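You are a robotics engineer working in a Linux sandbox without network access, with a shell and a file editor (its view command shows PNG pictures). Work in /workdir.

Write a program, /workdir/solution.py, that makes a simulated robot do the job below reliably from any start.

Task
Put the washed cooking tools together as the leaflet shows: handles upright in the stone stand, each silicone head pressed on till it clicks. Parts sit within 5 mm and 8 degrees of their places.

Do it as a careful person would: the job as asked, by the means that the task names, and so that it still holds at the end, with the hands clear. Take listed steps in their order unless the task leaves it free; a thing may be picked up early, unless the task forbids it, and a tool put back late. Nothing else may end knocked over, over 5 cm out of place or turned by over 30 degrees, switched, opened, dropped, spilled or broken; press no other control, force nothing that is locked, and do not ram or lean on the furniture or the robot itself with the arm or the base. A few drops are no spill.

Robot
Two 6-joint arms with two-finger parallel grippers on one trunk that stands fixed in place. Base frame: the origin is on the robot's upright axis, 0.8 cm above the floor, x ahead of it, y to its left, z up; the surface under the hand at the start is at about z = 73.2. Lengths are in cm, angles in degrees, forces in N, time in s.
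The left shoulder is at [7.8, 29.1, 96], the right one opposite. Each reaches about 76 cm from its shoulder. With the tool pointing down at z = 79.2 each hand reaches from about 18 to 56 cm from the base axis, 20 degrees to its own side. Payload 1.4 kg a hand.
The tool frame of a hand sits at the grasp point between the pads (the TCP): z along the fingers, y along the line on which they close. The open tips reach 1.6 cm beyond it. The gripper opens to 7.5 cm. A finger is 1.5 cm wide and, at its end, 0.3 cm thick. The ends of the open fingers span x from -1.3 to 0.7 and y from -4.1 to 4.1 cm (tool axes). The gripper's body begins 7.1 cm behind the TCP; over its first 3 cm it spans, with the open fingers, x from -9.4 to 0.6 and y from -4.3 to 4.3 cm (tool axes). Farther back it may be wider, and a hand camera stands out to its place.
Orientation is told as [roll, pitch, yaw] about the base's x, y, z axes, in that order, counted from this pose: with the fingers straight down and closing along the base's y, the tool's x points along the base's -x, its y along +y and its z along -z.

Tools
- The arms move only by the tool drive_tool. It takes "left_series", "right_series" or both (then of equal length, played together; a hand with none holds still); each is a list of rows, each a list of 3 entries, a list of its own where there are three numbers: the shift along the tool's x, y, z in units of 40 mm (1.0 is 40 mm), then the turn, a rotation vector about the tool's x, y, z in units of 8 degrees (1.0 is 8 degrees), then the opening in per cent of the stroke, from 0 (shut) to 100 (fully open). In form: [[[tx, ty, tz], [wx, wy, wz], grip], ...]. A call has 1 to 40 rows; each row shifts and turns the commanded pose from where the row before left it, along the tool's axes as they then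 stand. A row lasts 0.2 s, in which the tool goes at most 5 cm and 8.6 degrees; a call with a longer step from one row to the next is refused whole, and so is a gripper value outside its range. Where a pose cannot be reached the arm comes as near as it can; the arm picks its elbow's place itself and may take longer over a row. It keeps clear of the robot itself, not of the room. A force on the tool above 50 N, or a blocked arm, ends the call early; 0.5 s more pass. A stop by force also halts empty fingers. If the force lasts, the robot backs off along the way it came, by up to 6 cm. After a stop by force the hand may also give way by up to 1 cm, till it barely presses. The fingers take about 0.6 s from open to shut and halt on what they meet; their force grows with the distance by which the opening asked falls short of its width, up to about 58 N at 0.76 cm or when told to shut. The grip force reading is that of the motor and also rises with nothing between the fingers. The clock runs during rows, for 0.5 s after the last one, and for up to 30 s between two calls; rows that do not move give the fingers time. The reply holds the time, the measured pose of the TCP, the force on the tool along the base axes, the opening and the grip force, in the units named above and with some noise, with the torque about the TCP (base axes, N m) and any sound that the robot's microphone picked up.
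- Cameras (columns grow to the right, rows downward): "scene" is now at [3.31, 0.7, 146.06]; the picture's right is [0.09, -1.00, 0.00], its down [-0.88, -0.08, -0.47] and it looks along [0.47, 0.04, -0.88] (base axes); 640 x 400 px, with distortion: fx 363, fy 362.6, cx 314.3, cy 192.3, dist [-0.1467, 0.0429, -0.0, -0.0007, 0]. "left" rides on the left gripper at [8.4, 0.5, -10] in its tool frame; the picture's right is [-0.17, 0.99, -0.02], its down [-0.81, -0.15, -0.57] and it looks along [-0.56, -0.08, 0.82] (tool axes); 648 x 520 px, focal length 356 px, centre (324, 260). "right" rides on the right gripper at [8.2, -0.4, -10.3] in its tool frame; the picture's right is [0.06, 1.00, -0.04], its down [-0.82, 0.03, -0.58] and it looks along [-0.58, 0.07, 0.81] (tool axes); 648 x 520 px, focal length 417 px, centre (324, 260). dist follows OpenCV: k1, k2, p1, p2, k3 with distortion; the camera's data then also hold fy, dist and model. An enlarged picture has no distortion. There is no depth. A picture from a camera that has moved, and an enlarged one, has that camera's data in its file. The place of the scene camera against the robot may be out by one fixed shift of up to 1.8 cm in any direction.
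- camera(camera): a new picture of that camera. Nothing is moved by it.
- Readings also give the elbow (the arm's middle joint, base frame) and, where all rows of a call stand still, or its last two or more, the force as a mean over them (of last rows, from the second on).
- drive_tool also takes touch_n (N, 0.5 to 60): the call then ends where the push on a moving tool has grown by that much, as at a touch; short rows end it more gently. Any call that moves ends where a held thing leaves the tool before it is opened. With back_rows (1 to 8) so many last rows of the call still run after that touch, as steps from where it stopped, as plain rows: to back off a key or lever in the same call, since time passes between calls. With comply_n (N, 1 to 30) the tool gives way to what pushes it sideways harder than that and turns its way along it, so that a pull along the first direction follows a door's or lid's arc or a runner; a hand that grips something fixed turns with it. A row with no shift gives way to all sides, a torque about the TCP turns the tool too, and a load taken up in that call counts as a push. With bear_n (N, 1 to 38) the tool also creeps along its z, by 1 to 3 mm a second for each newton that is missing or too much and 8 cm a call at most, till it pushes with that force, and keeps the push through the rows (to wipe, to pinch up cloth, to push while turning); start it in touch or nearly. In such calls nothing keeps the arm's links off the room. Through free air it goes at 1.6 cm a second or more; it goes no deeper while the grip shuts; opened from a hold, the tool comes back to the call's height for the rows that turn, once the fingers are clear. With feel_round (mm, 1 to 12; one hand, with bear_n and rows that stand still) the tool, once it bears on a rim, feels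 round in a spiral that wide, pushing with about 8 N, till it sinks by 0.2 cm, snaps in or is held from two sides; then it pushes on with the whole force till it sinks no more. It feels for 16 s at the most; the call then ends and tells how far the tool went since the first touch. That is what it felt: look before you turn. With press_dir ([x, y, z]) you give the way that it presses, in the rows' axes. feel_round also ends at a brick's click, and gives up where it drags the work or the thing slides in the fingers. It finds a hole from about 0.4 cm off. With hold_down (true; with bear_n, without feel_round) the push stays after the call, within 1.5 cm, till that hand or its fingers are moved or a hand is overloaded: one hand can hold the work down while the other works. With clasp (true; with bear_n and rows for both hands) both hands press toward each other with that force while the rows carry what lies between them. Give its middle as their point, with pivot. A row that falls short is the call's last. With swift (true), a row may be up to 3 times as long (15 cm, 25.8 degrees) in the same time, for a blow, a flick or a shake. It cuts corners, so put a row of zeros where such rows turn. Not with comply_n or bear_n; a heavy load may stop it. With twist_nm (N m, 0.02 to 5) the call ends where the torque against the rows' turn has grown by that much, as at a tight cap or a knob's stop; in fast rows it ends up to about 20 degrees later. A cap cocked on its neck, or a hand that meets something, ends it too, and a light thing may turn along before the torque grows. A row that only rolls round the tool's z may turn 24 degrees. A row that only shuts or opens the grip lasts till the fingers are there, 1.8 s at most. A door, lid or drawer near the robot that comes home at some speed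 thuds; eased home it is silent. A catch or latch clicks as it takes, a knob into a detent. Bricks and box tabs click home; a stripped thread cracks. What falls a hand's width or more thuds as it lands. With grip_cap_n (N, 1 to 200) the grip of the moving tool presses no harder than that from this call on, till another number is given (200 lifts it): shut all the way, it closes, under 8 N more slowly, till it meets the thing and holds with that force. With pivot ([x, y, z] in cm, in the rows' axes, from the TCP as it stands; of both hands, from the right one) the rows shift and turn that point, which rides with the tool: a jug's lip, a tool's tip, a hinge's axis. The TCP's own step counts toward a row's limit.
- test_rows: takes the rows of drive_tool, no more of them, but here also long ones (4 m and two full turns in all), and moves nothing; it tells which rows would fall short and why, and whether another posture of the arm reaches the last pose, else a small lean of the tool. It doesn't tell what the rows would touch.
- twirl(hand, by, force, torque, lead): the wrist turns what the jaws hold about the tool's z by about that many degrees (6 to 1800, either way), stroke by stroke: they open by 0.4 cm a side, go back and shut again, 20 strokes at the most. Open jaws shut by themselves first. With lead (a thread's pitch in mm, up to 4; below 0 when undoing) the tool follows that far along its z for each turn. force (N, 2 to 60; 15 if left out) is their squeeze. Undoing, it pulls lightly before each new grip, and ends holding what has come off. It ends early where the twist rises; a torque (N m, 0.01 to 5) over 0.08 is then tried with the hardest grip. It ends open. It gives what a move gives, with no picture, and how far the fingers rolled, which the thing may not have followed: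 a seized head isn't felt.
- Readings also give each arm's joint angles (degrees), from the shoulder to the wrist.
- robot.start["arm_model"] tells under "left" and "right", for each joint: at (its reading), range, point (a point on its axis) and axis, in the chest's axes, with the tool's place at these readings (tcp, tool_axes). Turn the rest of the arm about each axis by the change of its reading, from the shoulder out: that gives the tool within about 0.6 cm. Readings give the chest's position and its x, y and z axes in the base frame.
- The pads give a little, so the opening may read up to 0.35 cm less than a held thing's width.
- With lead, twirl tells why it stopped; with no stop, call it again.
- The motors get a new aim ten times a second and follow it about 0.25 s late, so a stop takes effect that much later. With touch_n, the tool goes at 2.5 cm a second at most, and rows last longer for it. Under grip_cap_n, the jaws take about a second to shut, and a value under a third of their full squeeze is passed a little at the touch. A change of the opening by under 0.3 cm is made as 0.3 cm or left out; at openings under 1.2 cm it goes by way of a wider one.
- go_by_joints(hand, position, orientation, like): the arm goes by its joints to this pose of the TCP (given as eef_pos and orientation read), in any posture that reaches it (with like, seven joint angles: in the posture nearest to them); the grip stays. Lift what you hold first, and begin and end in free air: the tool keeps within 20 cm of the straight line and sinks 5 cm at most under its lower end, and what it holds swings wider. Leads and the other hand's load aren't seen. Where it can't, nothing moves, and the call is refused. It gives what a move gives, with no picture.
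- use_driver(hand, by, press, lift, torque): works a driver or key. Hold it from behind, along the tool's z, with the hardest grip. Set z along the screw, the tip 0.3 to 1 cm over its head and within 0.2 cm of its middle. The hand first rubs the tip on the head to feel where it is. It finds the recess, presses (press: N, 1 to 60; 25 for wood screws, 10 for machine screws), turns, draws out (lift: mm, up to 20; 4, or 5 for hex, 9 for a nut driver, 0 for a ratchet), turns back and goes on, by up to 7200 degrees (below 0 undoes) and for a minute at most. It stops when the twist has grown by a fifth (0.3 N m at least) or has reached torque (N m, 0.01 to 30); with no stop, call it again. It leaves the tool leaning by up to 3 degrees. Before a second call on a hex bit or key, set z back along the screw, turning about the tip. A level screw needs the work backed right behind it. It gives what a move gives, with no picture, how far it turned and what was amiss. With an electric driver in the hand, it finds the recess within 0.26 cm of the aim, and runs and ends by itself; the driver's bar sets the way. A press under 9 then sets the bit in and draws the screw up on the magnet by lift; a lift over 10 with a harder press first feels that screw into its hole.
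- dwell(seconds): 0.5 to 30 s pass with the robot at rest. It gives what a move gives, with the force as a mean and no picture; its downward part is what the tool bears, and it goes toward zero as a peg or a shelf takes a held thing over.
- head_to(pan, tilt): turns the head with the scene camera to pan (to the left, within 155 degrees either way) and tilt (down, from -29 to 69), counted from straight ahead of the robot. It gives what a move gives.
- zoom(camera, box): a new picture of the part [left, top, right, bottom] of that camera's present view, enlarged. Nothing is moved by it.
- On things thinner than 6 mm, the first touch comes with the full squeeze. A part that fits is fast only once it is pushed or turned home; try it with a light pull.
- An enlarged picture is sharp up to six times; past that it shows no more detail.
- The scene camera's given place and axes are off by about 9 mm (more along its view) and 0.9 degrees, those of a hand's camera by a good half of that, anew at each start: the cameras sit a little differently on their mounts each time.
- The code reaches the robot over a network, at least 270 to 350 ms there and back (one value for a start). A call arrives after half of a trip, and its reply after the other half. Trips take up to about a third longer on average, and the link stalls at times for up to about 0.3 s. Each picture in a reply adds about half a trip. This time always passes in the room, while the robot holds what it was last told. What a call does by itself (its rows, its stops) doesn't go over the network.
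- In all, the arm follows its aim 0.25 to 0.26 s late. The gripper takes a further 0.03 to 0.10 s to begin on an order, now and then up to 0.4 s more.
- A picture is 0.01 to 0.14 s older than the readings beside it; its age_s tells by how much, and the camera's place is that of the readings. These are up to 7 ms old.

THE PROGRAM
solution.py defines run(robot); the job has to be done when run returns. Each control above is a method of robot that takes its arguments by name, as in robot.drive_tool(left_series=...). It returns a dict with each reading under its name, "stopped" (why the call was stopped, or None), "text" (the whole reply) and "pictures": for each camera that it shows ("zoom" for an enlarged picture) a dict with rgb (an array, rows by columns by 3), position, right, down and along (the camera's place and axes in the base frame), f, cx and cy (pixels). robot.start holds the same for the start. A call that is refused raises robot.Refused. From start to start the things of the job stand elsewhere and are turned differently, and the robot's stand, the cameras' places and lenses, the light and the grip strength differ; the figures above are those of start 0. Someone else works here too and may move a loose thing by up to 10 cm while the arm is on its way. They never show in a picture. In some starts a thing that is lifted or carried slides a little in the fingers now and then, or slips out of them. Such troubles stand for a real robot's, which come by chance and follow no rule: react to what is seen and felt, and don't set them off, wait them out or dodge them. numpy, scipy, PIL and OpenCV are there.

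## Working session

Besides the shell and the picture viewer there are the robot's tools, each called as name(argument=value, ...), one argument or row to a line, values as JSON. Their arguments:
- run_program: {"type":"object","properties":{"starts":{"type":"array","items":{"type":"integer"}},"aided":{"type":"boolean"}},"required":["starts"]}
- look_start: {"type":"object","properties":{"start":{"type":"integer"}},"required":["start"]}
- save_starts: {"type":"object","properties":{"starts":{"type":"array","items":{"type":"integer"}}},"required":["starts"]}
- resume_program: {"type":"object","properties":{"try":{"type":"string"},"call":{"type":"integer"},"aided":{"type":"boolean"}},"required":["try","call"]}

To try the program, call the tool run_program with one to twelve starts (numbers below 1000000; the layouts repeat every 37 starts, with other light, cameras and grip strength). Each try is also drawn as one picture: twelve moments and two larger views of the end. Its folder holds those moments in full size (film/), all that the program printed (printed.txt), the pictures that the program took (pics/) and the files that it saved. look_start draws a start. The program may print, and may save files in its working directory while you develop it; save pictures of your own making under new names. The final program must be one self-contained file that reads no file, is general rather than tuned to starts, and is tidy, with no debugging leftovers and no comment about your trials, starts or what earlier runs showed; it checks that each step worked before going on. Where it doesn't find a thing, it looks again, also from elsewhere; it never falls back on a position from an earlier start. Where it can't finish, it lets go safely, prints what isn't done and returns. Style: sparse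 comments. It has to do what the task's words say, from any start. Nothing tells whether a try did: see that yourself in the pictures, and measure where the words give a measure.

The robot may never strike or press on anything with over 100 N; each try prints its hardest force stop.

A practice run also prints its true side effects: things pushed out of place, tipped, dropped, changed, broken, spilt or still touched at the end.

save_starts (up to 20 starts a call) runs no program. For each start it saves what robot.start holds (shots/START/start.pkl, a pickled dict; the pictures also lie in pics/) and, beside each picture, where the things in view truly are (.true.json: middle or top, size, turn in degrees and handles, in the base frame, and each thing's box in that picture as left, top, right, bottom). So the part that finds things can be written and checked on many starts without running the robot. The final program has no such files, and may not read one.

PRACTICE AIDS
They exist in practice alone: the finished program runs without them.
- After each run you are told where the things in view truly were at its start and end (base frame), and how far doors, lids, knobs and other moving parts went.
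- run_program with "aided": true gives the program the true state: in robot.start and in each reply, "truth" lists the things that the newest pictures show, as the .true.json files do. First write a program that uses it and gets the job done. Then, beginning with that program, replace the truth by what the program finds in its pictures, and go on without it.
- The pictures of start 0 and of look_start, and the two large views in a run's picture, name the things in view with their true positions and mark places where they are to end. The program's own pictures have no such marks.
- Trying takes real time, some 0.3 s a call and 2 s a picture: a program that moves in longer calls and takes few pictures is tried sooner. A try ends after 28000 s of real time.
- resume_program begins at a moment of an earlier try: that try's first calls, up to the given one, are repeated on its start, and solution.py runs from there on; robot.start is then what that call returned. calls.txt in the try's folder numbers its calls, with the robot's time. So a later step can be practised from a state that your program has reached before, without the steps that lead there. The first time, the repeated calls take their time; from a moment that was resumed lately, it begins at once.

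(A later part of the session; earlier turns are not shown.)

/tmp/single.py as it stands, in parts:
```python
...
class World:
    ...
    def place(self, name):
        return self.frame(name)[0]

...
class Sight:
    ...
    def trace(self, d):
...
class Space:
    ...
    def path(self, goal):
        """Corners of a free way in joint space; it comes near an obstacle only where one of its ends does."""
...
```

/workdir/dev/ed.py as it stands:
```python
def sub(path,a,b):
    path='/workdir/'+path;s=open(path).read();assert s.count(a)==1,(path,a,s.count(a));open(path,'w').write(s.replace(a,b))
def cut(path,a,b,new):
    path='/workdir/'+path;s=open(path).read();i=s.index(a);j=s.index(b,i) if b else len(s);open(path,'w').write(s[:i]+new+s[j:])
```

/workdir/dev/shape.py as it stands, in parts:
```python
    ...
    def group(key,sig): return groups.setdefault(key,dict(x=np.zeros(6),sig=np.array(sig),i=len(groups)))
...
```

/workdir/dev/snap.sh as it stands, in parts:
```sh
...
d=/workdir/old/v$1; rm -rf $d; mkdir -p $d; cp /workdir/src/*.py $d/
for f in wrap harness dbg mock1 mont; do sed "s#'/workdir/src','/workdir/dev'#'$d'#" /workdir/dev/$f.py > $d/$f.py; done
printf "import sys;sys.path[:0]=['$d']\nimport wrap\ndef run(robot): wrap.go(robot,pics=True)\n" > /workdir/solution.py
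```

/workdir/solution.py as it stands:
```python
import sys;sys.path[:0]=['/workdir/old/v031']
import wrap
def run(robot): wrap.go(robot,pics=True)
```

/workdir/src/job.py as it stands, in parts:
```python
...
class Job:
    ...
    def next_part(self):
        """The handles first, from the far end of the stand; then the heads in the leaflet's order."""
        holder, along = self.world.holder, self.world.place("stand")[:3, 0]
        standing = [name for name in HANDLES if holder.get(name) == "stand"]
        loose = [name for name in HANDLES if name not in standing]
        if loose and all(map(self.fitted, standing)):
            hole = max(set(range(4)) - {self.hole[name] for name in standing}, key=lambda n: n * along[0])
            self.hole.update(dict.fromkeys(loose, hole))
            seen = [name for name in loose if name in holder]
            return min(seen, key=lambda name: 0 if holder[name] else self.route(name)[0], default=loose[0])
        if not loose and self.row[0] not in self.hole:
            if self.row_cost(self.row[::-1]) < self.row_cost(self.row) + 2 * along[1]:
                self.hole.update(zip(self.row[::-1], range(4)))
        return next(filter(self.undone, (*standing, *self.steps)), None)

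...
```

```bash
cd /workdir; ls view/*leaf* 2>/dev/null; ls runs/031_start152/fits | head -5
```

```text
0000_left.jpg
0000_right.jpg
0007_stand.jpg
0008_leaflet.jpg
0018_stand.jpg
```

```bash
cd /workdir && cat > /tmp/l.py <<'EOF'
import pickle,cv2,numpy as np,glob
ims=[]
for r in ('031_start152','031_start148','030_start123','031_start135'):
    fs=sorted(glob.glob(f'runs/{r}/pics/*zoom*.png'));print(fs[:5])
    ims.append(cv2.resize(cv2.imread(fs[3]),None,fx=1.3,fy=1.3,interpolation=cv2.INTER_CUBIC))
cv2.imwrite('view/a.png',np.vstack([np.hstack(ims[:2]),np.hstack(ims[2:])]))
EOF
python /tmp/l.py; ls runs | head -8; ls runs/001*/pics | head -20
```

```text
['runs/031_start152/pics/006_zoom.png', 'runs/031_start152/pics/007_zoom.png', 'runs/031_start152/pics/008_zoom.png', 'runs/031_start152/pics/009_zoom.png', 'runs/031_start152/pics/042_zoom.png']
['runs/031_start148/pics/006_zoom.png', 'runs/031_start148/pics/007_zoom.png', 'runs/031_start148/pics/008_zoom.png', 'runs/031_start148/pics/009_zoom.png', 'runs/031_start148/pics/041_zoom.png']
['runs/030_start123/pics/006_zoom.png', 'runs/030_start123/pics/007_zoom.png', 'runs/030_start123/pics/008_zoom.png', 'runs/030_start123/pics/009_zoom.png', 'runs/030_start123/pics/044_zoom.png']
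['runs/031_start135/pics/006_zoom.png', 'runs/031_start135/pics/007_zoom.png', 'runs/031_start135/pics/008_zoom.png', 'runs/031_start135/pics/009_zoom.png', 'runs/031_start135/pics/042_zoom.png']
002_start1
003_start5
004_start5
005_start0
005_start1
005_start2
006_start0
007_start0ls: cannot access 'runs/001*/pics': No such file or directory
```

View /workdir/view/a.png

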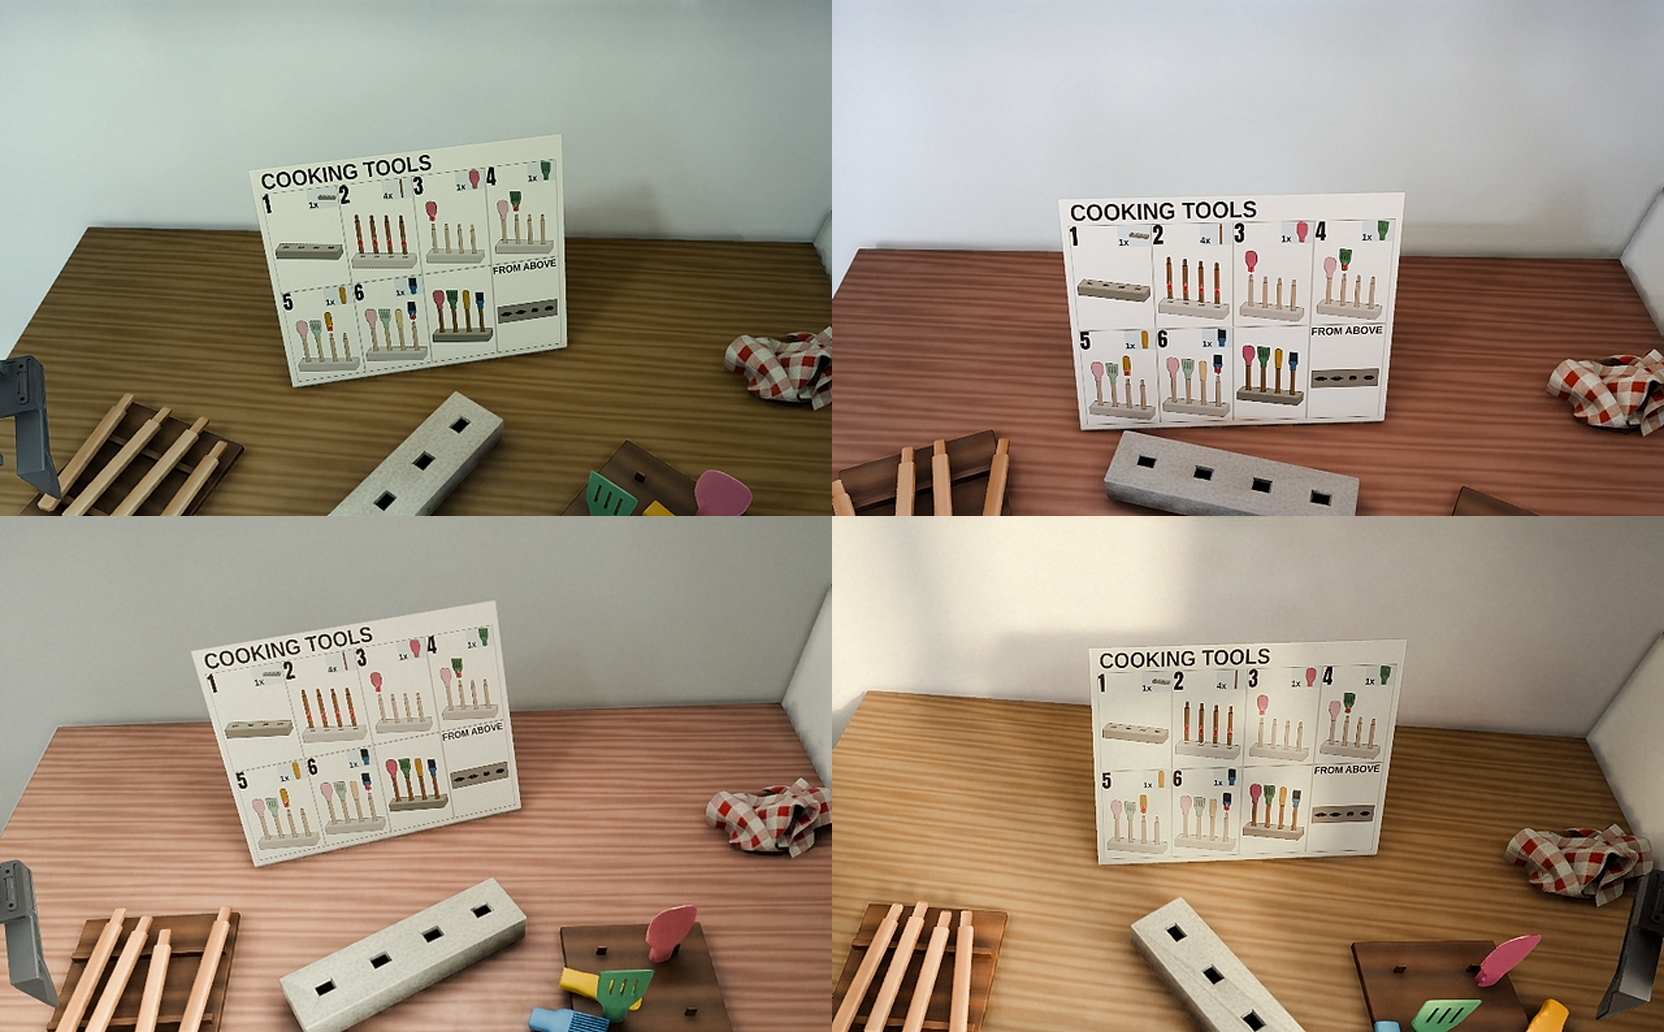

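```bash
cd /workdir && cat > dev/c10.py <<'EOF'
"""replay up to the choice of the row's direction; print the cost of each head for both directions"""
import sys,pickle,os,copy
own='/workdir/old/v'+sys.argv[1][:3];sys.path[:0]=[own]
import job,wrap,numpy as np
from job import *
res=[];r0=Job.route;c0=Job.row_cost
def row_cost(s,row):
    cs=[]
    def route(s,*a):
        r=r0(s,*a);cs.append(round(float(r[0]),1));return r
    Job.route=route;t=c0(s,row);res.append((round(float(t),1),cs))
    if len(res)==2:
        a=s.world.place('stand')[1,0];leaf,other=res if a>0 else res[::-1]
        print('R',sys.argv[1],'across %.2f'%abs(a),'leaflet',leaf,'other',other,'diff %.1f'%(leaf[0]-other[0]),flush=True);os._exit(0)
    return t
Job.row_cost=row_cost
d='/workdir/view/rp_'+sys.argv[1];os.makedirs(d,exist_ok=True)
wrap.go(None,d,f'/workdir/runs/{sys.argv[1]}/log.pkl',None,False)
EOF
export OMP_NUM_THREADS=1; ls runs | grep -E '^03[01]_' | xargs -P2 -I{} sh -c 'python dev/c10.py {} 2>&1 | grep "^R"' > /tmp/rows.txt; sort -k4 /tmp/rows.txt
```

```text
Still running in the background as job /tmp/bash_jobs.1000/da4d86ebc813 (pid 15198).
```

```bash
sort -k4 /tmp/rows.txt
```

```text
R 031_start150 across 0.15 leaflet (13.9, [4.7, 3.9, 2.8, 2.5]) other (14.3, [5.0, 2.5, 3.4, 3.4]) diff -0.4
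R 030_start116 across 0.15 leaflet (15.5, [5.2, 2.5, 5.1, 2.8]) other (16.8, [6.6, 2.2, 4.6, 3.3]) diff -1.3
R 030_start130 across 0.22 leaflet (18.1, [5.0, 2.5, 5.1, 5.5]) other (16.4, [2.6, 2.7, 5.4, 5.7]) diff 1.7
R 030_start122 across 0.25 leaflet (18.7, [3.3, 3.3, 5.7, 6.5]) other (19.4, [2.7, 3.4, 6.7, 6.7]) diff -0.7
R 030_start118 across 0.42 leaflet (18.2, [2.7, 2.4, 7.7, 5.4]) other (19.6, [2.2, 2.4, 9.2, 5.8]) diff -1.4
R 031_start151 across 0.43 leaflet (19.6, [5.0, 3.0, 7.3, 4.3]) other (24.2, [2.4, 3.6, 9.9, 8.2]) diff -4.6
R 031_start131 across 0.49 leaflet (23.4, [5.2, 5.4, 7.4, 5.4]) other (20.5, [2.9, 3.8, 8.1, 5.7]) diff 2.9
R 030_start128 across 0.50 leaflet (17.6, [4.8, 3.4, 5.3, 4.1]) other (17.1, [5.1, 2.6, 4.7, 4.7]) diff 0.5
R 030_start125 across 0.56 leaflet (22.2, [5.3, 3.1, 8.9, 5.0]) other (23.3, [10.7, 2.8, 4.7, 5.2]) diff -1.1
R 030_start124 across 0.56 leaflet (25.9, [4.8, 9.5, 9.3, 2.4]) other (15.7, [3.2, 3.1, 5.1, 4.3]) diff 10.2
R 031_start152 across 0.57 leaflet (27.5, [5.1, 13.7, 6.0, 2.7]) other (27.3, [5.8, 13.5, 4.7, 3.4]) diff 0.2
R 031_start137 across 0.61 leaflet (19.1, [4.9, 3.4, 5.8, 5.1]) other (16.4, [5.1, 2.6, 4.5, 4.2]) diff 2.7
R 031_start135 across 0.62 leaflet (15.6, [3.2, 3.9, 4.9, 3.8]) other (16.6, [2.4, 3.0, 5.8, 5.4]) diff -1.0
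R 030_start127 across 0.66 leaflet (15.0, [4.6, 3.1, 4.4, 2.8]) other (15.5, [5.2, 2.3, 4.4, 3.5]) diff -0.5
R 031_start134 across 0.66 leaflet (17.7, [4.2, 2.5, 7.2, 3.8]) other (19.0, [5.8, 2.5, 6.3, 4.4]) diff -1.3
R 030_start129 across 0.70 leaflet (15.8, [3.3, 2.4, 5.2, 4.9]) other (15.5, [2.5, 2.7, 5.3, 5.0]) diff 0.3
R 031_start149 across 0.79 leaflet (22.1, [4.9, 3.8, 8.1, 5.2]) other (19.8, [4.9, 3.1, 7.3, 4.4]) diff 2.3
R 030_start123 across 0.82 leaflet (18.5, [6.2, 3.9, 4.9, 3.5]) other (17.0, [6.5, 2.6, 4.6, 3.4]) diff 1.5
R 031_start132 across 0.96 leaflet (19.6, [5.4, 3.8, 4.0, 6.4]) other (19.0, [4.9, 4.8, 3.7, 5.7]) diff 0.6
R 031_start133 across 0.96 leaflet (33.7, [10.8, 10.5, 9.7, 2.7]) other (25.3, [3.2, 3.7, 12.8, 5.6]) diff 8.4
R 030_start121 across 0.97 leaflet (37.9, [5.0, 16.0, 10.5, 6.4]) other (33.5, [4.9, 16.2, 4.6, 7.9]) diff 4.4
R 031_start148 across 0.98 leaflet (21.7, [10.0, 3.1, 2.0, 6.7]) other (14.9, [2.7, 3.6, 1.9, 6.7]) diff 6.8
R 031_start136 across 0.99 leaflet (27.4, [11.1, 11.4, 2.1, 2.9]) other (11.4, [2.8, 3.7, 2.3, 2.6]) diff 16.0
R 030_start126 across 1.00 leaflet (18.5, [6.9, 2.8, 5.2, 3.6]) other (16.2, [2.7, 3.2, 5.2, 5.1]) diff 2.3
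```

```bash
cd /workdir && cat > /tmp/e.py <<'EOF'
import sys; sys.path.insert(0,'/workdir/dev')
from ed import *
sub('src/job.py','''            if self.row_cost(self.row[::-1]) < self.row_cost(self.row) + 2 * along[1]:
''','''            # The stand's ends are alike; where it lies crosswise, the row begins on the left as in the leaflet.
            if self.row_cost(self.row[::-1]) < self.row_cost(self.row) + 25 * along[1] ** 3:
''')
EOF
python /tmp/e.py; sh dev/snap.sh 032; python - <<'EOF'
import glob,re
seen={}
for f in sorted(glob.glob('/workdir/runs/0[23][0-9]_*/trace.txt')):
    s=int(re.search(r'start(\d+)',f).group(1))
    for l in open(f):
        if 'AT stand' in l: seen[s%37]=float(l.split()[-1]);break
print({k:round(v) for k,v in sorted(seen.items())})
EOF
```

```text
{0: -100, 1: -52, 2: -9, 3: -155, 4: -35, 5: -9, 6: -107, 7: -155, 8: -18, 9: -108, 10: -77, 11: -166, 12: -55, 13: -33, 14: -34, 15: -92, 16: -41, 17: -30, 18: -136, 19: -167, 20: -151, 21: -73, 22: -105, 23: -41, 24: -142, 25: -97, 26: -38}
```

run_program(
  starts=[185,154,157,158,163,169,170,173,186,160,174,210],
)

```text
start 185: the program ran to its end; ended at 1009 s after 689 calls; force stops 0; side effects: none; picture: runs/032_start185/film.png
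truly, at the start (base frame, cm): stone utensil stand middle [50.0, -0.1, 75.3], turned -101.0 degrees; beech handle middle [39.6, 44.2, 76.1], turned -56.0 degrees; beech handle middle [44.0, 39.5, 76.1], turned -74.0 degrees; beech handle middle [45.6, 35.3, 76.1], turned -71.0 degrees; beech handle middle [45.8, 29.0, 76.1], turned -84.0 degrees; pink spatula head middle [40.9, -42.5, 79.4], turned 56.0 degrees; green turner head middle [38.4, -28.4, 79.5], turned -114.0 degrees; yellow scraper head middle [40.0, -38.7, 75.0], turned 124.0 degrees; blue brush head middle [35.5, -21.0, 74.5], turned -88.0 degrees; ribbed drying board middle [44.2, 37.6, 74.3], turned -67.0 degrees; pegged drying board middle [40.7, -34.5, 74.6], turned -114.0 degrees; leaflet middle [70.9, 0.9, 86.4], turned -84.0 degrees
truly, at the end (base frame, cm): stone utensil stand middle [49.9, 0.0, 75.3], turned -101.0 degrees; beech handle middle [50.6, 3.6, 83.6], turned -101.0 degrees; beech handle middle [49.2, -3.6, 83.6], turned -103.0 degrees; beech handle middle [47.9, -10.8, 83.6], turned -101.0 degrees; beech handle middle [52.1, 10.8, 83.6], turned -100.0 degrees; pink spatula head middle [52.1, 10.8, 95.4], turned -99.0 degrees; green turner head middle [50.6, 3.6, 95.5], turned -101.0 degrees; yellow scraper head middle [49.2, -3.6, 95.4], turned 76.0 degrees; blue brush head middle [47.8, -10.9, 94.9], turned 79.0 degrees; pegged drying board middle [40.5, -34.7, 74.6], turned -114.0 degrees; ribbed drying board middle [44.2, 37.6, 74.3], turned -67.0 degrees
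All four tools are put together.
calls 689 pics 249 robot 1007.1 real 1538 cpu 99

start 154: the program ran to its end; ended at 1028 s after 693 calls; force stops 0; side effects: none; picture: runs/032_start154/film.png
truly, at the start (base frame, cm): stone utensil stand middle [43.6, 13.3, 75.8], turned 74.0 degrees; beech handle middle [45.1, 50.0, 76.7], turned -88.0 degrees; beech handle middle [45.9, 46.4, 76.7], turned 98.0 degrees; beech handle middle [46.6, 41.6, 76.7], turned 98.0 degrees; beech handle middle [47.4, 35.8, 76.7], turned 90.0 degrees; pink spatula head middle [52.2, -18.0, 79.7], turned -91.0 degrees; green turner head middle [40.2, -12.5, 79.8], turned -76.0 degrees; yellow scraper head middle [45.2, -8.9, 75.5], turned 13.0 degrees; blue brush head middle [36.7, -17.9, 75.3], turned 155.0 degrees; ribbed drying board middle [46.7, 44.0, 74.9], turned -82.0 degrees; pegged drying board middle [45.5, -15.7, 75.1], turned -76.0 degrees
truly, at the end (base frame, cm): stone utensil stand middle [43.6, 13.3, 75.8], turned 74.0 degrees; beech handle middle [46.4, 23.3, 83.7], turned -106.0 degrees; beech handle middle [44.5, 16.6, 83.7], turned -106.0 degrees; beech handle middle [42.6, 9.8, 83.7], turned -107.0 degrees; beech handle middle [40.6, 3.1, 83.7], turned -106.0 degrees; pink spatula head middle [40.6, 3.1, 94.9], turned -106.0 degrees; green turner head middle [42.6, 9.9, 95.0], turned -107.0 degrees; yellow scraper head middle [44.5, 16.6, 94.9], turned -106.0 degrees; blue brush head middle [46.5, 23.3, 94.4], turned -106.0 degrees; ribbed drying board middle [46.7, 44.0, 74.9], turned -82.0 degrees; pegged drying board middle [45.5, -15.7, 75.1], turned -76.0 degrees
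All four tools are put together.
calls 693 pics 243 robot 1026.0 real 1576 cpu 182

start 157: the program ran to its end; ended at 1062 s after 697 calls; force stops 0; side effects: none; picture: runs/032_start157/film.png
truly, at the start (base frame, cm): stone utensil stand middle [59.3, -2.5, 76.7], turned 72.0 degrees; beech handle middle [47.7, 35.2, 77.3], turned -55.0 degrees; beech handle middle [51.8, 32.4, 77.3], turned -62.0 degrees; beech handle middle [53.5, 29.2, 77.3], turned -57.0 degrees; beech handle middle [55.7, 26.1, 77.3], turned -61.0 degrees; pink spatula head middle [58.4, -34.7, 80.5], turned 78.0 degrees; green turner head middle [50.2, -25.8, 80.5], turned -100.0 degrees; yellow scraper head middle [44.7, -22.7, 75.9], turned -29.0 degrees; blue brush head middle [52.8, -31.7, 76.5], turned 7.0 degrees; ribbed drying board middle [53.4, 30.9, 75.7], turned -56.0 degrees; pegged drying board middle [53.7, -30.7, 76.0], turned -100.0 degrees
truly, at the end (base frame, cm): stone utensil stand middle [59.3, -2.5, 76.7], turned 72.0 degrees; beech handle middle [56.0, -12.3, 84.3], turned -108.0 degrees; beech handle middle [62.5, 7.3, 84.3], turned -109.0 degrees; beech handle middle [60.4, 0.8, 84.3], turned -109.0 degrees; beech handle middle [58.2, -5.7, 84.3], turned 71.0 degrees; pink spatula head middle [62.5, 7.3, 95.2], turned -109.0 degrees; green turner head middle [60.4, 0.7, 95.3], turned 72.0 degrees; yellow scraper head middle [58.2, -5.7, 95.2], turned 70.0 degrees; blue brush head middle [56.0, -12.3, 94.7], turned 72.0 degrees; ribbed drying board middle [53.5, 30.7, 75.7], turned -55.0 degrees; pegged drying board middle [53.8, -30.7, 76.0], turned -100.0 degrees
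All four tools are put together.
calls 697 pics 255 robot 1060.1 real 1552 cpu 112

start 158: the program ran to its end; ended at 1537 s after 974 calls; force stops 0; side effects: none; picture: runs/032_start158/film.png
truly, at the start (base frame, cm): stone utensil stand middle [36.8, -12.4, 76.5], turned -78.0 degrees; beech handle middle [45.8, 32.5, 77.2], turned -115.0 degrees; beech handle middle [44.7, 26.6, 77.2], turned -118.0 degrees; beech handle middle [42.4, 20.5, 77.2], turned -96.0 degrees; beech handle middle [41.6, 16.6, 77.2], turned -93.0 degrees; pink spatula head middle [40.9, -44.0, 80.5], turned 90.0 degrees; green turner head middle [34.3, -35.3, 80.6], turned -92.0 degrees; yellow scraper head middle [48.9, -41.9, 75.9], turned 86.0 degrees; blue brush head middle [28.5, -31.5, 75.7], turned 4.0 degrees; pegged drying board middle [38.7, -40.0, 75.8], turned -92.0 degrees; ribbed drying board middle [43.5, 24.0, 75.5], turned -107.0 degrees
truly, at the end (base frame, cm): stone utensil stand middle [36.8, -12.4, 76.5], turned -78.0 degrees; beech handle middle [37.6, -15.9, 84.6], turned -76.0 degrees; beech handle middle [39.1, -23.0, 84.6], turned -78.0 degrees; beech handle middle [36.0, -8.9, 84.6], turned -78.0 degrees; beech handle middle [34.5, -1.9, 84.6], turned -78.0 degrees; pink spatula head middle [34.5, -1.9, 96.1], turned 102.0 degrees; green turner head middle [36.0, -8.9, 96.2], turned -78.0 degrees; yellow scraper head middle [37.6, -15.9, 96.1], turned 103.0 degrees; blue brush head middle [39.0, -23.1, 95.6], turned 103.0 degrees; pegged drying board middle [38.7, -40.0, 75.8], turned -92.0 degrees; ribbed drying board middle [43.5, 24.0, 75.5], turned -107.0 degrees
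Setback: handle 3 did not go in
Setback: the right arm falls short
Setback: the fingers met something short of blue
Setback: blue is not home yet
All four tools are put together.
calls 974 pics 344 robot 1534.3 real 2197 cpu 201

start 163: the program ran to its end; ended at 1041 s after 704 calls; force stops 0; side effects: none; picture: runs/032_start163/film.png
truly, at the start (base frame, cm): stone utensil stand middle [40.6, 6.0, 75.3], turned 88.0 degrees; beech handle middle [39.0, 46.3, 76.0], turned -75.0 degrees; beech handle middle [39.7, 40.9, 76.0], turned -72.0 degrees; beech handle middle [40.4, 36.0, 76.0], turned -76.0 degrees; beech handle middle [41.8, 31.9, 76.0], turned -68.0 degrees; pink spatula head middle [45.8, -26.1, 79.4], turned 97.0 degrees; green turner head middle [38.2, -16.4, 79.4], turned -91.0 degrees; yellow scraper head middle [50.1, -27.7, 75.0], turned -53.0 degrees; blue brush head middle [37.2, -31.1, 74.8], turned 80.0 degrees; ribbed drying board middle [40.8, 38.8, 74.3], turned -72.0 degrees; pegged drying board middle [42.7, -21.1, 74.6], turned -91.0 degrees
truly, at the end (base frame, cm): stone utensil stand middle [40.6, 6.0, 75.3], turned 88.0 degrees; beech handle middle [40.4, -4.8, 83.5], turned 88.0 degrees; beech handle middle [40.9, 16.9, 83.5], turned -92.0 degrees; beech handle middle [40.7, 9.6, 83.5], turned -93.0 degrees; beech handle middle [40.4, 2.4, 83.5], turned -91.0 degrees; pink spatula head middle [40.9, 16.9, 95.2], turned 88.0 degrees; green turner head middle [40.7, 9.7, 95.2], turned -93.0 degrees; yellow scraper head middle [40.4, 2.4, 95.1], turned 89.0 degrees; blue brush head middle [40.4, -4.9, 94.6], turned -92.0 degrees; ribbed drying board middle [40.8, 38.8, 74.3], turned -72.0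 degrees; pegged drying board middle [42.7, -21.1, 74.6], turned -91.0 degrees
All four tools are put together.
calls 704 pics 246 robot 1038.7 real 1561 cpu 99

start 169: the program ran to its end; ended at 1357 s after 884 calls; force stops 0; side effects: none; picture: runs/032_start169/film.png
truly, at the start (base frame, cm): stone utensil stand middle [54.9, 10.0, 76.3], turned 106.0 degrees; beech handle middle [49.0, 54.3, 77.0], turned -91.0 degrees; beech handle middle [46.8, 44.2, 77.0], turned -97.0 degrees; beech handle middle [48.9, 38.8, 77.0], turned -86.0 degrees; pink spatula head middle [56.1, -20.0, 80.1], turned 89.0 degrees; green turner head middle [47.6, -11.3, 80.2], turned -91.0 degrees; yellow scraper head middle [43.2, -12.9, 76.0], turned -176.0 degrees; blue brush head middle [61.2, -24.0, 76.0], turned 27.0 degrees; ribbed drying board middle [48.2, 47.5, 75.4], turned -93.0 degrees; pegged drying board middle [51.8, -15.7, 75.6], turned -91.0 degrees
truly, at the end (base frame, cm): stone utensil stand middle [54.9, 10.1, 76.3], turned 106.0 degrees; beech handle middle [52.1, 20.1, 84.1], turned 105.0 degrees; beech handle middle [57.6, 0.0, 84.1], turned -74.0 degrees; beech handle middle [54.0, 13.4, 84.1], turned 104.0 degrees; beech handle middle [55.9, 6.7, 84.1], turned 103.0 degrees; pink spatula head middle [52.1, 20.1, 95.1], turned 106.0 degrees; green turner head middle [54.0, 13.4, 95.2], turned -77.0 degrees; yellow scraper head middle [55.9, 6.7, 95.1], turned 103.0 degrees; blue brush head middle [57.6, 0.0, 94.6], turned 106.0 degrees; ribbed drying board middle [48.2, 47.5, 75.4], turned -93.0 degrees; pegged drying board middle [51.8, -15.7, 75.6], turned -91.0 degrees
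Setback: handle 4 has slid in the fingers
Setback: handle 4 did not go in
Setback: blue is not home yet
All four tools are put together.
calls 884 pics 315 robot 1354.3 real 1981 cpu 113

start 170: the program ran to its end; ended at 1312 s after 846 calls; force stops 0; side effects: none; picture: runs/032_start170/film.png
truly, at the start (base frame, cm): stone utensil stand middle [43.9, 13.5, 76.6], turned -105.0 degrees; beech handle middle [43.4, 54.4, 77.3], turned -89.0 degrees; beech handle middle [43.3, 48.6, 77.3], turned -74.0 degrees; beech handle middle [46.2, 45.1, 77.3], turned -71.0 degrees; beech handle middle [48.3, 38.8, 77.3], turned -68.0 degrees; pink spatula head middle [51.7, -19.4, 80.7], turned 112.0 degrees; green turner head middle [43.2, -12.6, 80.8], turned -83.0 degrees; yellow scraper head middle [46.7, -6.3, 75.8], turned 78.0 degrees; blue brush head middle [40.5, -26.3, 76.3], turned -13.0 degrees; ribbed drying board middle [45.4, 46.6, 75.6], turned -73.0 degrees; pegged drying board middle [48.3, -16.6, 75.9], turned -83.0 degrees
truly, at the end (base frame, cm): stone utensil stand middle [43.9, 13.5, 76.6], turned -105.0 degrees; beech handle middle [42.8, 10.0, 85.0], turned -105.0 degrees; beech handle middle [40.9, 2.7, 85.0], turned -105.0 degrees; beech handle middle [44.9, 17.1, 85.0], turned -105.0 degrees; beech handle middle [46.8, 24.4, 85.0], turned -106.0 degrees; pink spatula head middle [46.8, 24.4, 96.9], turned -107.0 degrees; green turner head middle [44.9, 17.1, 96.9], turned -104.0 degrees; yellow scraper head middle [42.8, 10.0, 96.8], turned -105.0 degrees; blue brush head middle [40.9, 2.7, 96.3], turned 75.0 degrees; ribbed drying board middle [45.4, 46.6, 75.6], turned -73.0 degrees; pegged drying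 board middle [48.4, -16.1, 75.9], turned -83.0 degrees
Setback: stopped in row 7 (left hand): the held thing left the tool
Setback: pink is not home yet
All four tools are put together.
calls 846 pics 300 robot 1309.5 real 1903 cpu 178

start 173: the program ran to its end; ended at 1160 s after 768 calls; force stops 0; side effects: none; picture: runs/032_start173/film.png
truly, at the start (base frame, cm): stone utensil stand middle [48.9, 10.0, 75.7], turned 83.0 degrees; beech handle middle [41.8, 51.1, 76.3], turned 133.0 degrees; beech handle middle [44.7, 46.7, 76.3], turned 118.0 degrees; beech handle middle [49.3, 43.3, 76.3], turned -57.0 degrees; beech handle middle [50.4, 39.4, 76.3], turned -51.0 degrees; pink spatula head middle [54.3, -22.9, 79.4], turned 89.0 degrees; green turner head middle [46.1, -14.4, 79.4], turned -91.0 degrees; yellow scraper head middle [42.7, -15.3, 75.4], turned 176.0 degrees; blue brush head middle [52.7, -15.8, 75.5], turned 32.0 degrees; ribbed drying board middle [47.2, 46.5, 74.8], turned -61.0 degrees; pegged drying board middle [50.2, -18.7, 75.0], turned -91.0 degrees
truly, at the end (base frame, cm): stone utensil stand middle [48.9, 10.0, 75.7], turned 83.0 degrees; beech handle middle [47.7, 0.1, 83.1], turned -97.0 degrees; beech handle middle [48.6, 6.7, 83.1], turned -96.0 degrees; beech handle middle [49.3, 13.3, 83.1], turned -96.0 degrees; beech handle middle [50.1, 19.9, 83.1], turned -95.0 degrees; pink spatula head middle [50.1, 19.9, 93.8], turned -93.0 degrees; green turner head middle [49.3, 13.3, 93.8], turned -96.0 degrees; yellow scraper head middle [48.6, 6.7, 93.7], turned 83.0 degrees; blue brush head middle [47.7, 0.2, 93.3], turned 84.0 degrees; ribbed drying board middle [47.2, 46.5, 74.8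], turned -61.0 degrees; pegged drying board middle [50.2, -18.7, 75.0], turned -91.0 degrees
All four tools are put together.
calls 768 pics 273 robot 1157.8 real 1732 cpu 133

start 186: the program ran to its end; ended at 1215 s after 773 calls; force stops 0; side effects: none; picture: runs/032_start186/film.png
truly, at the start (base frame, cm): stone utensil stand middle [48.0, -1.0, 76.5], turned -52.0 degrees; beech handle middle [47.0, 45.6, 77.2], turned 78.0 degrees; beech handle middle [46.1, 41.3, 77.2], turned 78.0 degrees; beech handle middle [45.1, 37.0, 77.2], turned 78.0 degrees; beech handle middle [44.7, 31.3, 77.2], turned -88.0 degrees; pink spatula head middle [51.8, -29.9, 80.2], turned 95.0 degrees; green turner head middle [42.7, -22.3, 80.2], turned -85.0 degrees; yellow scraper head middle [57.8, -28.7, 75.7], turned -66.0 degrees; blue brush head middle [48.0, -34.1, 76.3], turned 164.0 degrees; ribbed drying board middle [46.2, 38.8, 75.6], turned -102.0 degrees; pegged drying board middle [47.3, -26.1, 75.8], turned -85.0 degrees
truly, at the end (base frame, cm): stone utensil stand middle [48.0, -1.0, 76.5], turned -52.0 degrees; beech handle middle [46.0, 1.7, 84.0], turned -52.0 degrees; beech handle middle [41.9, 6.9, 84.0], turned -52.0 degrees; beech handle middle [50.1, -3.6, 84.0], turned 128.0 degrees; beech handle middle [54.1, -9.0, 84.0], turned -52.0 degrees; pink spatula head middle [41.9, 6.9, 94.7], turned 128.0 degrees; green turner head middle [46.0, 1.7, 94.7], turned 127.0 degrees; yellow scraper head middle [50.1, -3.6, 94.6], turned 129.0 degrees; blue brush head middle [54.1, -9.0, 94.2], turned 129.0 degrees; ribbed drying board middle [46.1, 38.8, 75.6], turned -102.0 degrees; pegged drying board middle [47.4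, -26.3, 75.8], turned -84.0 degrees
Setback: not where it was: yellow
Setback: blue is not home yet
All four tools are put together.
calls 773 pics 274 robot 1212.5 real 1677 cpu 129

start 160: the program ran to its end; ended at 1256 s after 786 calls; force stops 0; side effects: none; picture: runs/032_start160/film.png
truly, at the start (base frame, cm): stone utensil stand middle [54.2, 11.7, 75.9], turned -55.0 degrees; beech handle middle [49.6, 51.9, 76.4], turned -89.0 degrees; beech handle middle [48.4, 48.2, 76.4], turned -91.0 degrees; beech handle middle [46.5, 43.1, 76.4], turned -81.0 degrees; beech handle middle [50.8, 37.2, 76.4], turned -88.0 degrees; pink spatula head middle [56.7, -21.3, 80.2], turned 108.0 degrees; green turner head middle [47.3, -14.6, 80.3], turned -84.0 degrees; yellow scraper head middle [50.9, -13.3, 75.6], turned -13.0 degrees; blue brush head middle [45.4, -9.1, 75.4], turned -16.0 degrees; ribbed drying board middle [49.2, 45.8, 74.8], turned -83.0 degrees; pegged drying board middle [52.5, -18.9, 75.2], turned -84.0 degrees
truly, at the end (base frame, cm): stone utensil stand middle [54.2, 11.7, 75.9], turned -55.0 degrees; beech handle middle [52.0, 14.8, 84.5], turned 124.0 degrees; beech handle middle [56.3, 8.6, 84.5], turned 125.0 degrees; beech handle middle [60.8, 2.4, 84.5], turned 126.0 degrees; beech handle middle [47.6, 21.1, 84.5], turned 127.0 degrees; pink spatula head middle [47.6, 21.1, 96.8], turned 127.0 degrees; green turner head middle [51.9, 14.8, 96.8], turned -56.0 degrees; yellow scraper head middle [56.3, 8.6, 96.7], turned -55.0 degrees; blue brush head middle [60.8, 2.4, 96.2], turned -54.0 degrees; ribbed drying board middle [49.2, 45.8, 74.8], turned -83.0 degrees; pegged drying board middle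 [52.5, -18.9, 75.2], turned -84.0 degrees
All four tools are put together.
calls 786 pics 279 robot 1253.8 real 1778 cpu 97

start 174: the program ran to its end; ended at 1004 s after 660 calls; force stops 0; side effects: none; picture: runs/032_start174/film.png
truly, at the start (base frame, cm): stone utensil stand middle [43.6, 7.3, 76.4], turned -37.0 degrees; beech handle middle [47.7, 43.5, 77.2], turned 91.0 degrees; beech handle middle [48.9, 37.6, 77.2], turned 100.0 degrees; beech handle middle [47.9, 31.6, 77.0], turned -80.0 degrees; beech handle middle [52.3, 27.6, 77.1], turned 91.0 degrees; pink spatula head middle [45.0, -29.7, 80.2], turned -93.0 degrees; green turner head middle [36.9, -19.6, 80.3], turned -99.0 degrees; yellow scraper head middle [43.4, -14.8, 75.8], turned 155.0 degrees; blue brush head middle [39.9, -34.4, 76.1], turned -23.0 degrees; pegged drying board middle [40.5, -24.5, 75.8], turned -99.0 degrees; ribbed drying board middle [49.8, 35.4, 75.5], turned -80.0 degrees
truly, at the end (base frame, cm): stone utensil stand middle [43.6, 7.3, 76.4], turned -37.0 degrees; beech handle middle [35.4, 13.5, 84.1], turned 142.0 degrees; beech handle middle [40.8, 9.4, 84.1], turned 143.0 degrees; beech handle middle [51.7, 1.1, 84.1], turned -37.0 degrees; beech handle middle [46.2, 5.2, 84.1], turned 144.0 degrees; pink spatula head middle [35.4, 13.5, 95.0], turned -37.0 degrees; green turner head middle [40.8, 9.5, 95.1], turned -37.0 degrees; yellow scraper head middle [46.2, 5.2, 94.9], turned 145.0 degrees; blue brush head middle [51.7, 1.1, 94.5], turned 142.0 degrees; pegged drying board middle [40.9, -23.9, 75.8], turned -100.0 degrees; ribbed drying board middle [49.8, 35.4, 75.5], turned -80.0 degrees
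All four tools are put together.
calls 660 pics 237 robot 1001.8 real 1430 cpu 88

start 210: the program ran to its end; ended at 976 s after 654 calls; force stops 0; side effects: none; picture: runs/032_start210/film.png
truly, at the start (base frame, cm): stone utensil stand middle [48.9, 10.0, 75.7], turned 83.0 degrees; beech handle middle [41.8, 51.1, 76.3], turned 133.0 degrees; beech handle middle [44.7, 46.7, 76.3], turned 118.0 degrees; beech handle middle [49.3, 43.3, 76.3], turned -57.0 degrees; beech handle middle [50.4, 39.4, 76.3], turned -51.0 degrees; pink spatula head middle [54.3, -22.9, 79.4], turned 89.0 degrees; green turner head middle [46.1, -14.4, 79.4], turned -91.0 degrees; yellow scraper head middle [42.7, -15.3, 75.4], turned 176.0 degrees; blue brush head middle [52.7, -15.8, 75.5], turned 32.0 degrees; ribbed drying board middle [47.2, 46.5, 74.8], turned -61.0 degrees; pegged drying board middle [50.2, -18.7, 75.0], turned -91.0 degrees
truly, at the end (base frame, cm): stone utensil stand middle [48.9, 10.0, 75.7], turned 83.0 degrees; beech handle middle [47.8, 0.1, 83.1], turned -97.0 degrees; beech handle middle [48.6, 6.8, 83.1], turned -95.0 degrees; beech handle middle [49.3, 13.4, 83.1], turned -96.0 degrees; beech handle middle [50.1, 19.9, 83.1], turned -97.0 degrees; pink spatula head middle [50.1, 19.9, 93.8], turned -97.0 degrees; green turner head middle [49.3, 13.4, 93.8], turned -96.0 degrees; yellow scraper head middle [48.6, 6.8, 93.7], turned 85.0 degrees; blue brush head middle [47.7, 0.1, 93.3], turned 85.0 degrees; ribbed drying board middle [47.2, 46.5, 74.8], turned -61.0 degrees; pegged drying board middle [50.2, -18.7, 75.0], turned -91.0 degrees
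All four tools are put together.
calls 654 pics 237 robot 973.6 real 1439 cpu 94
```

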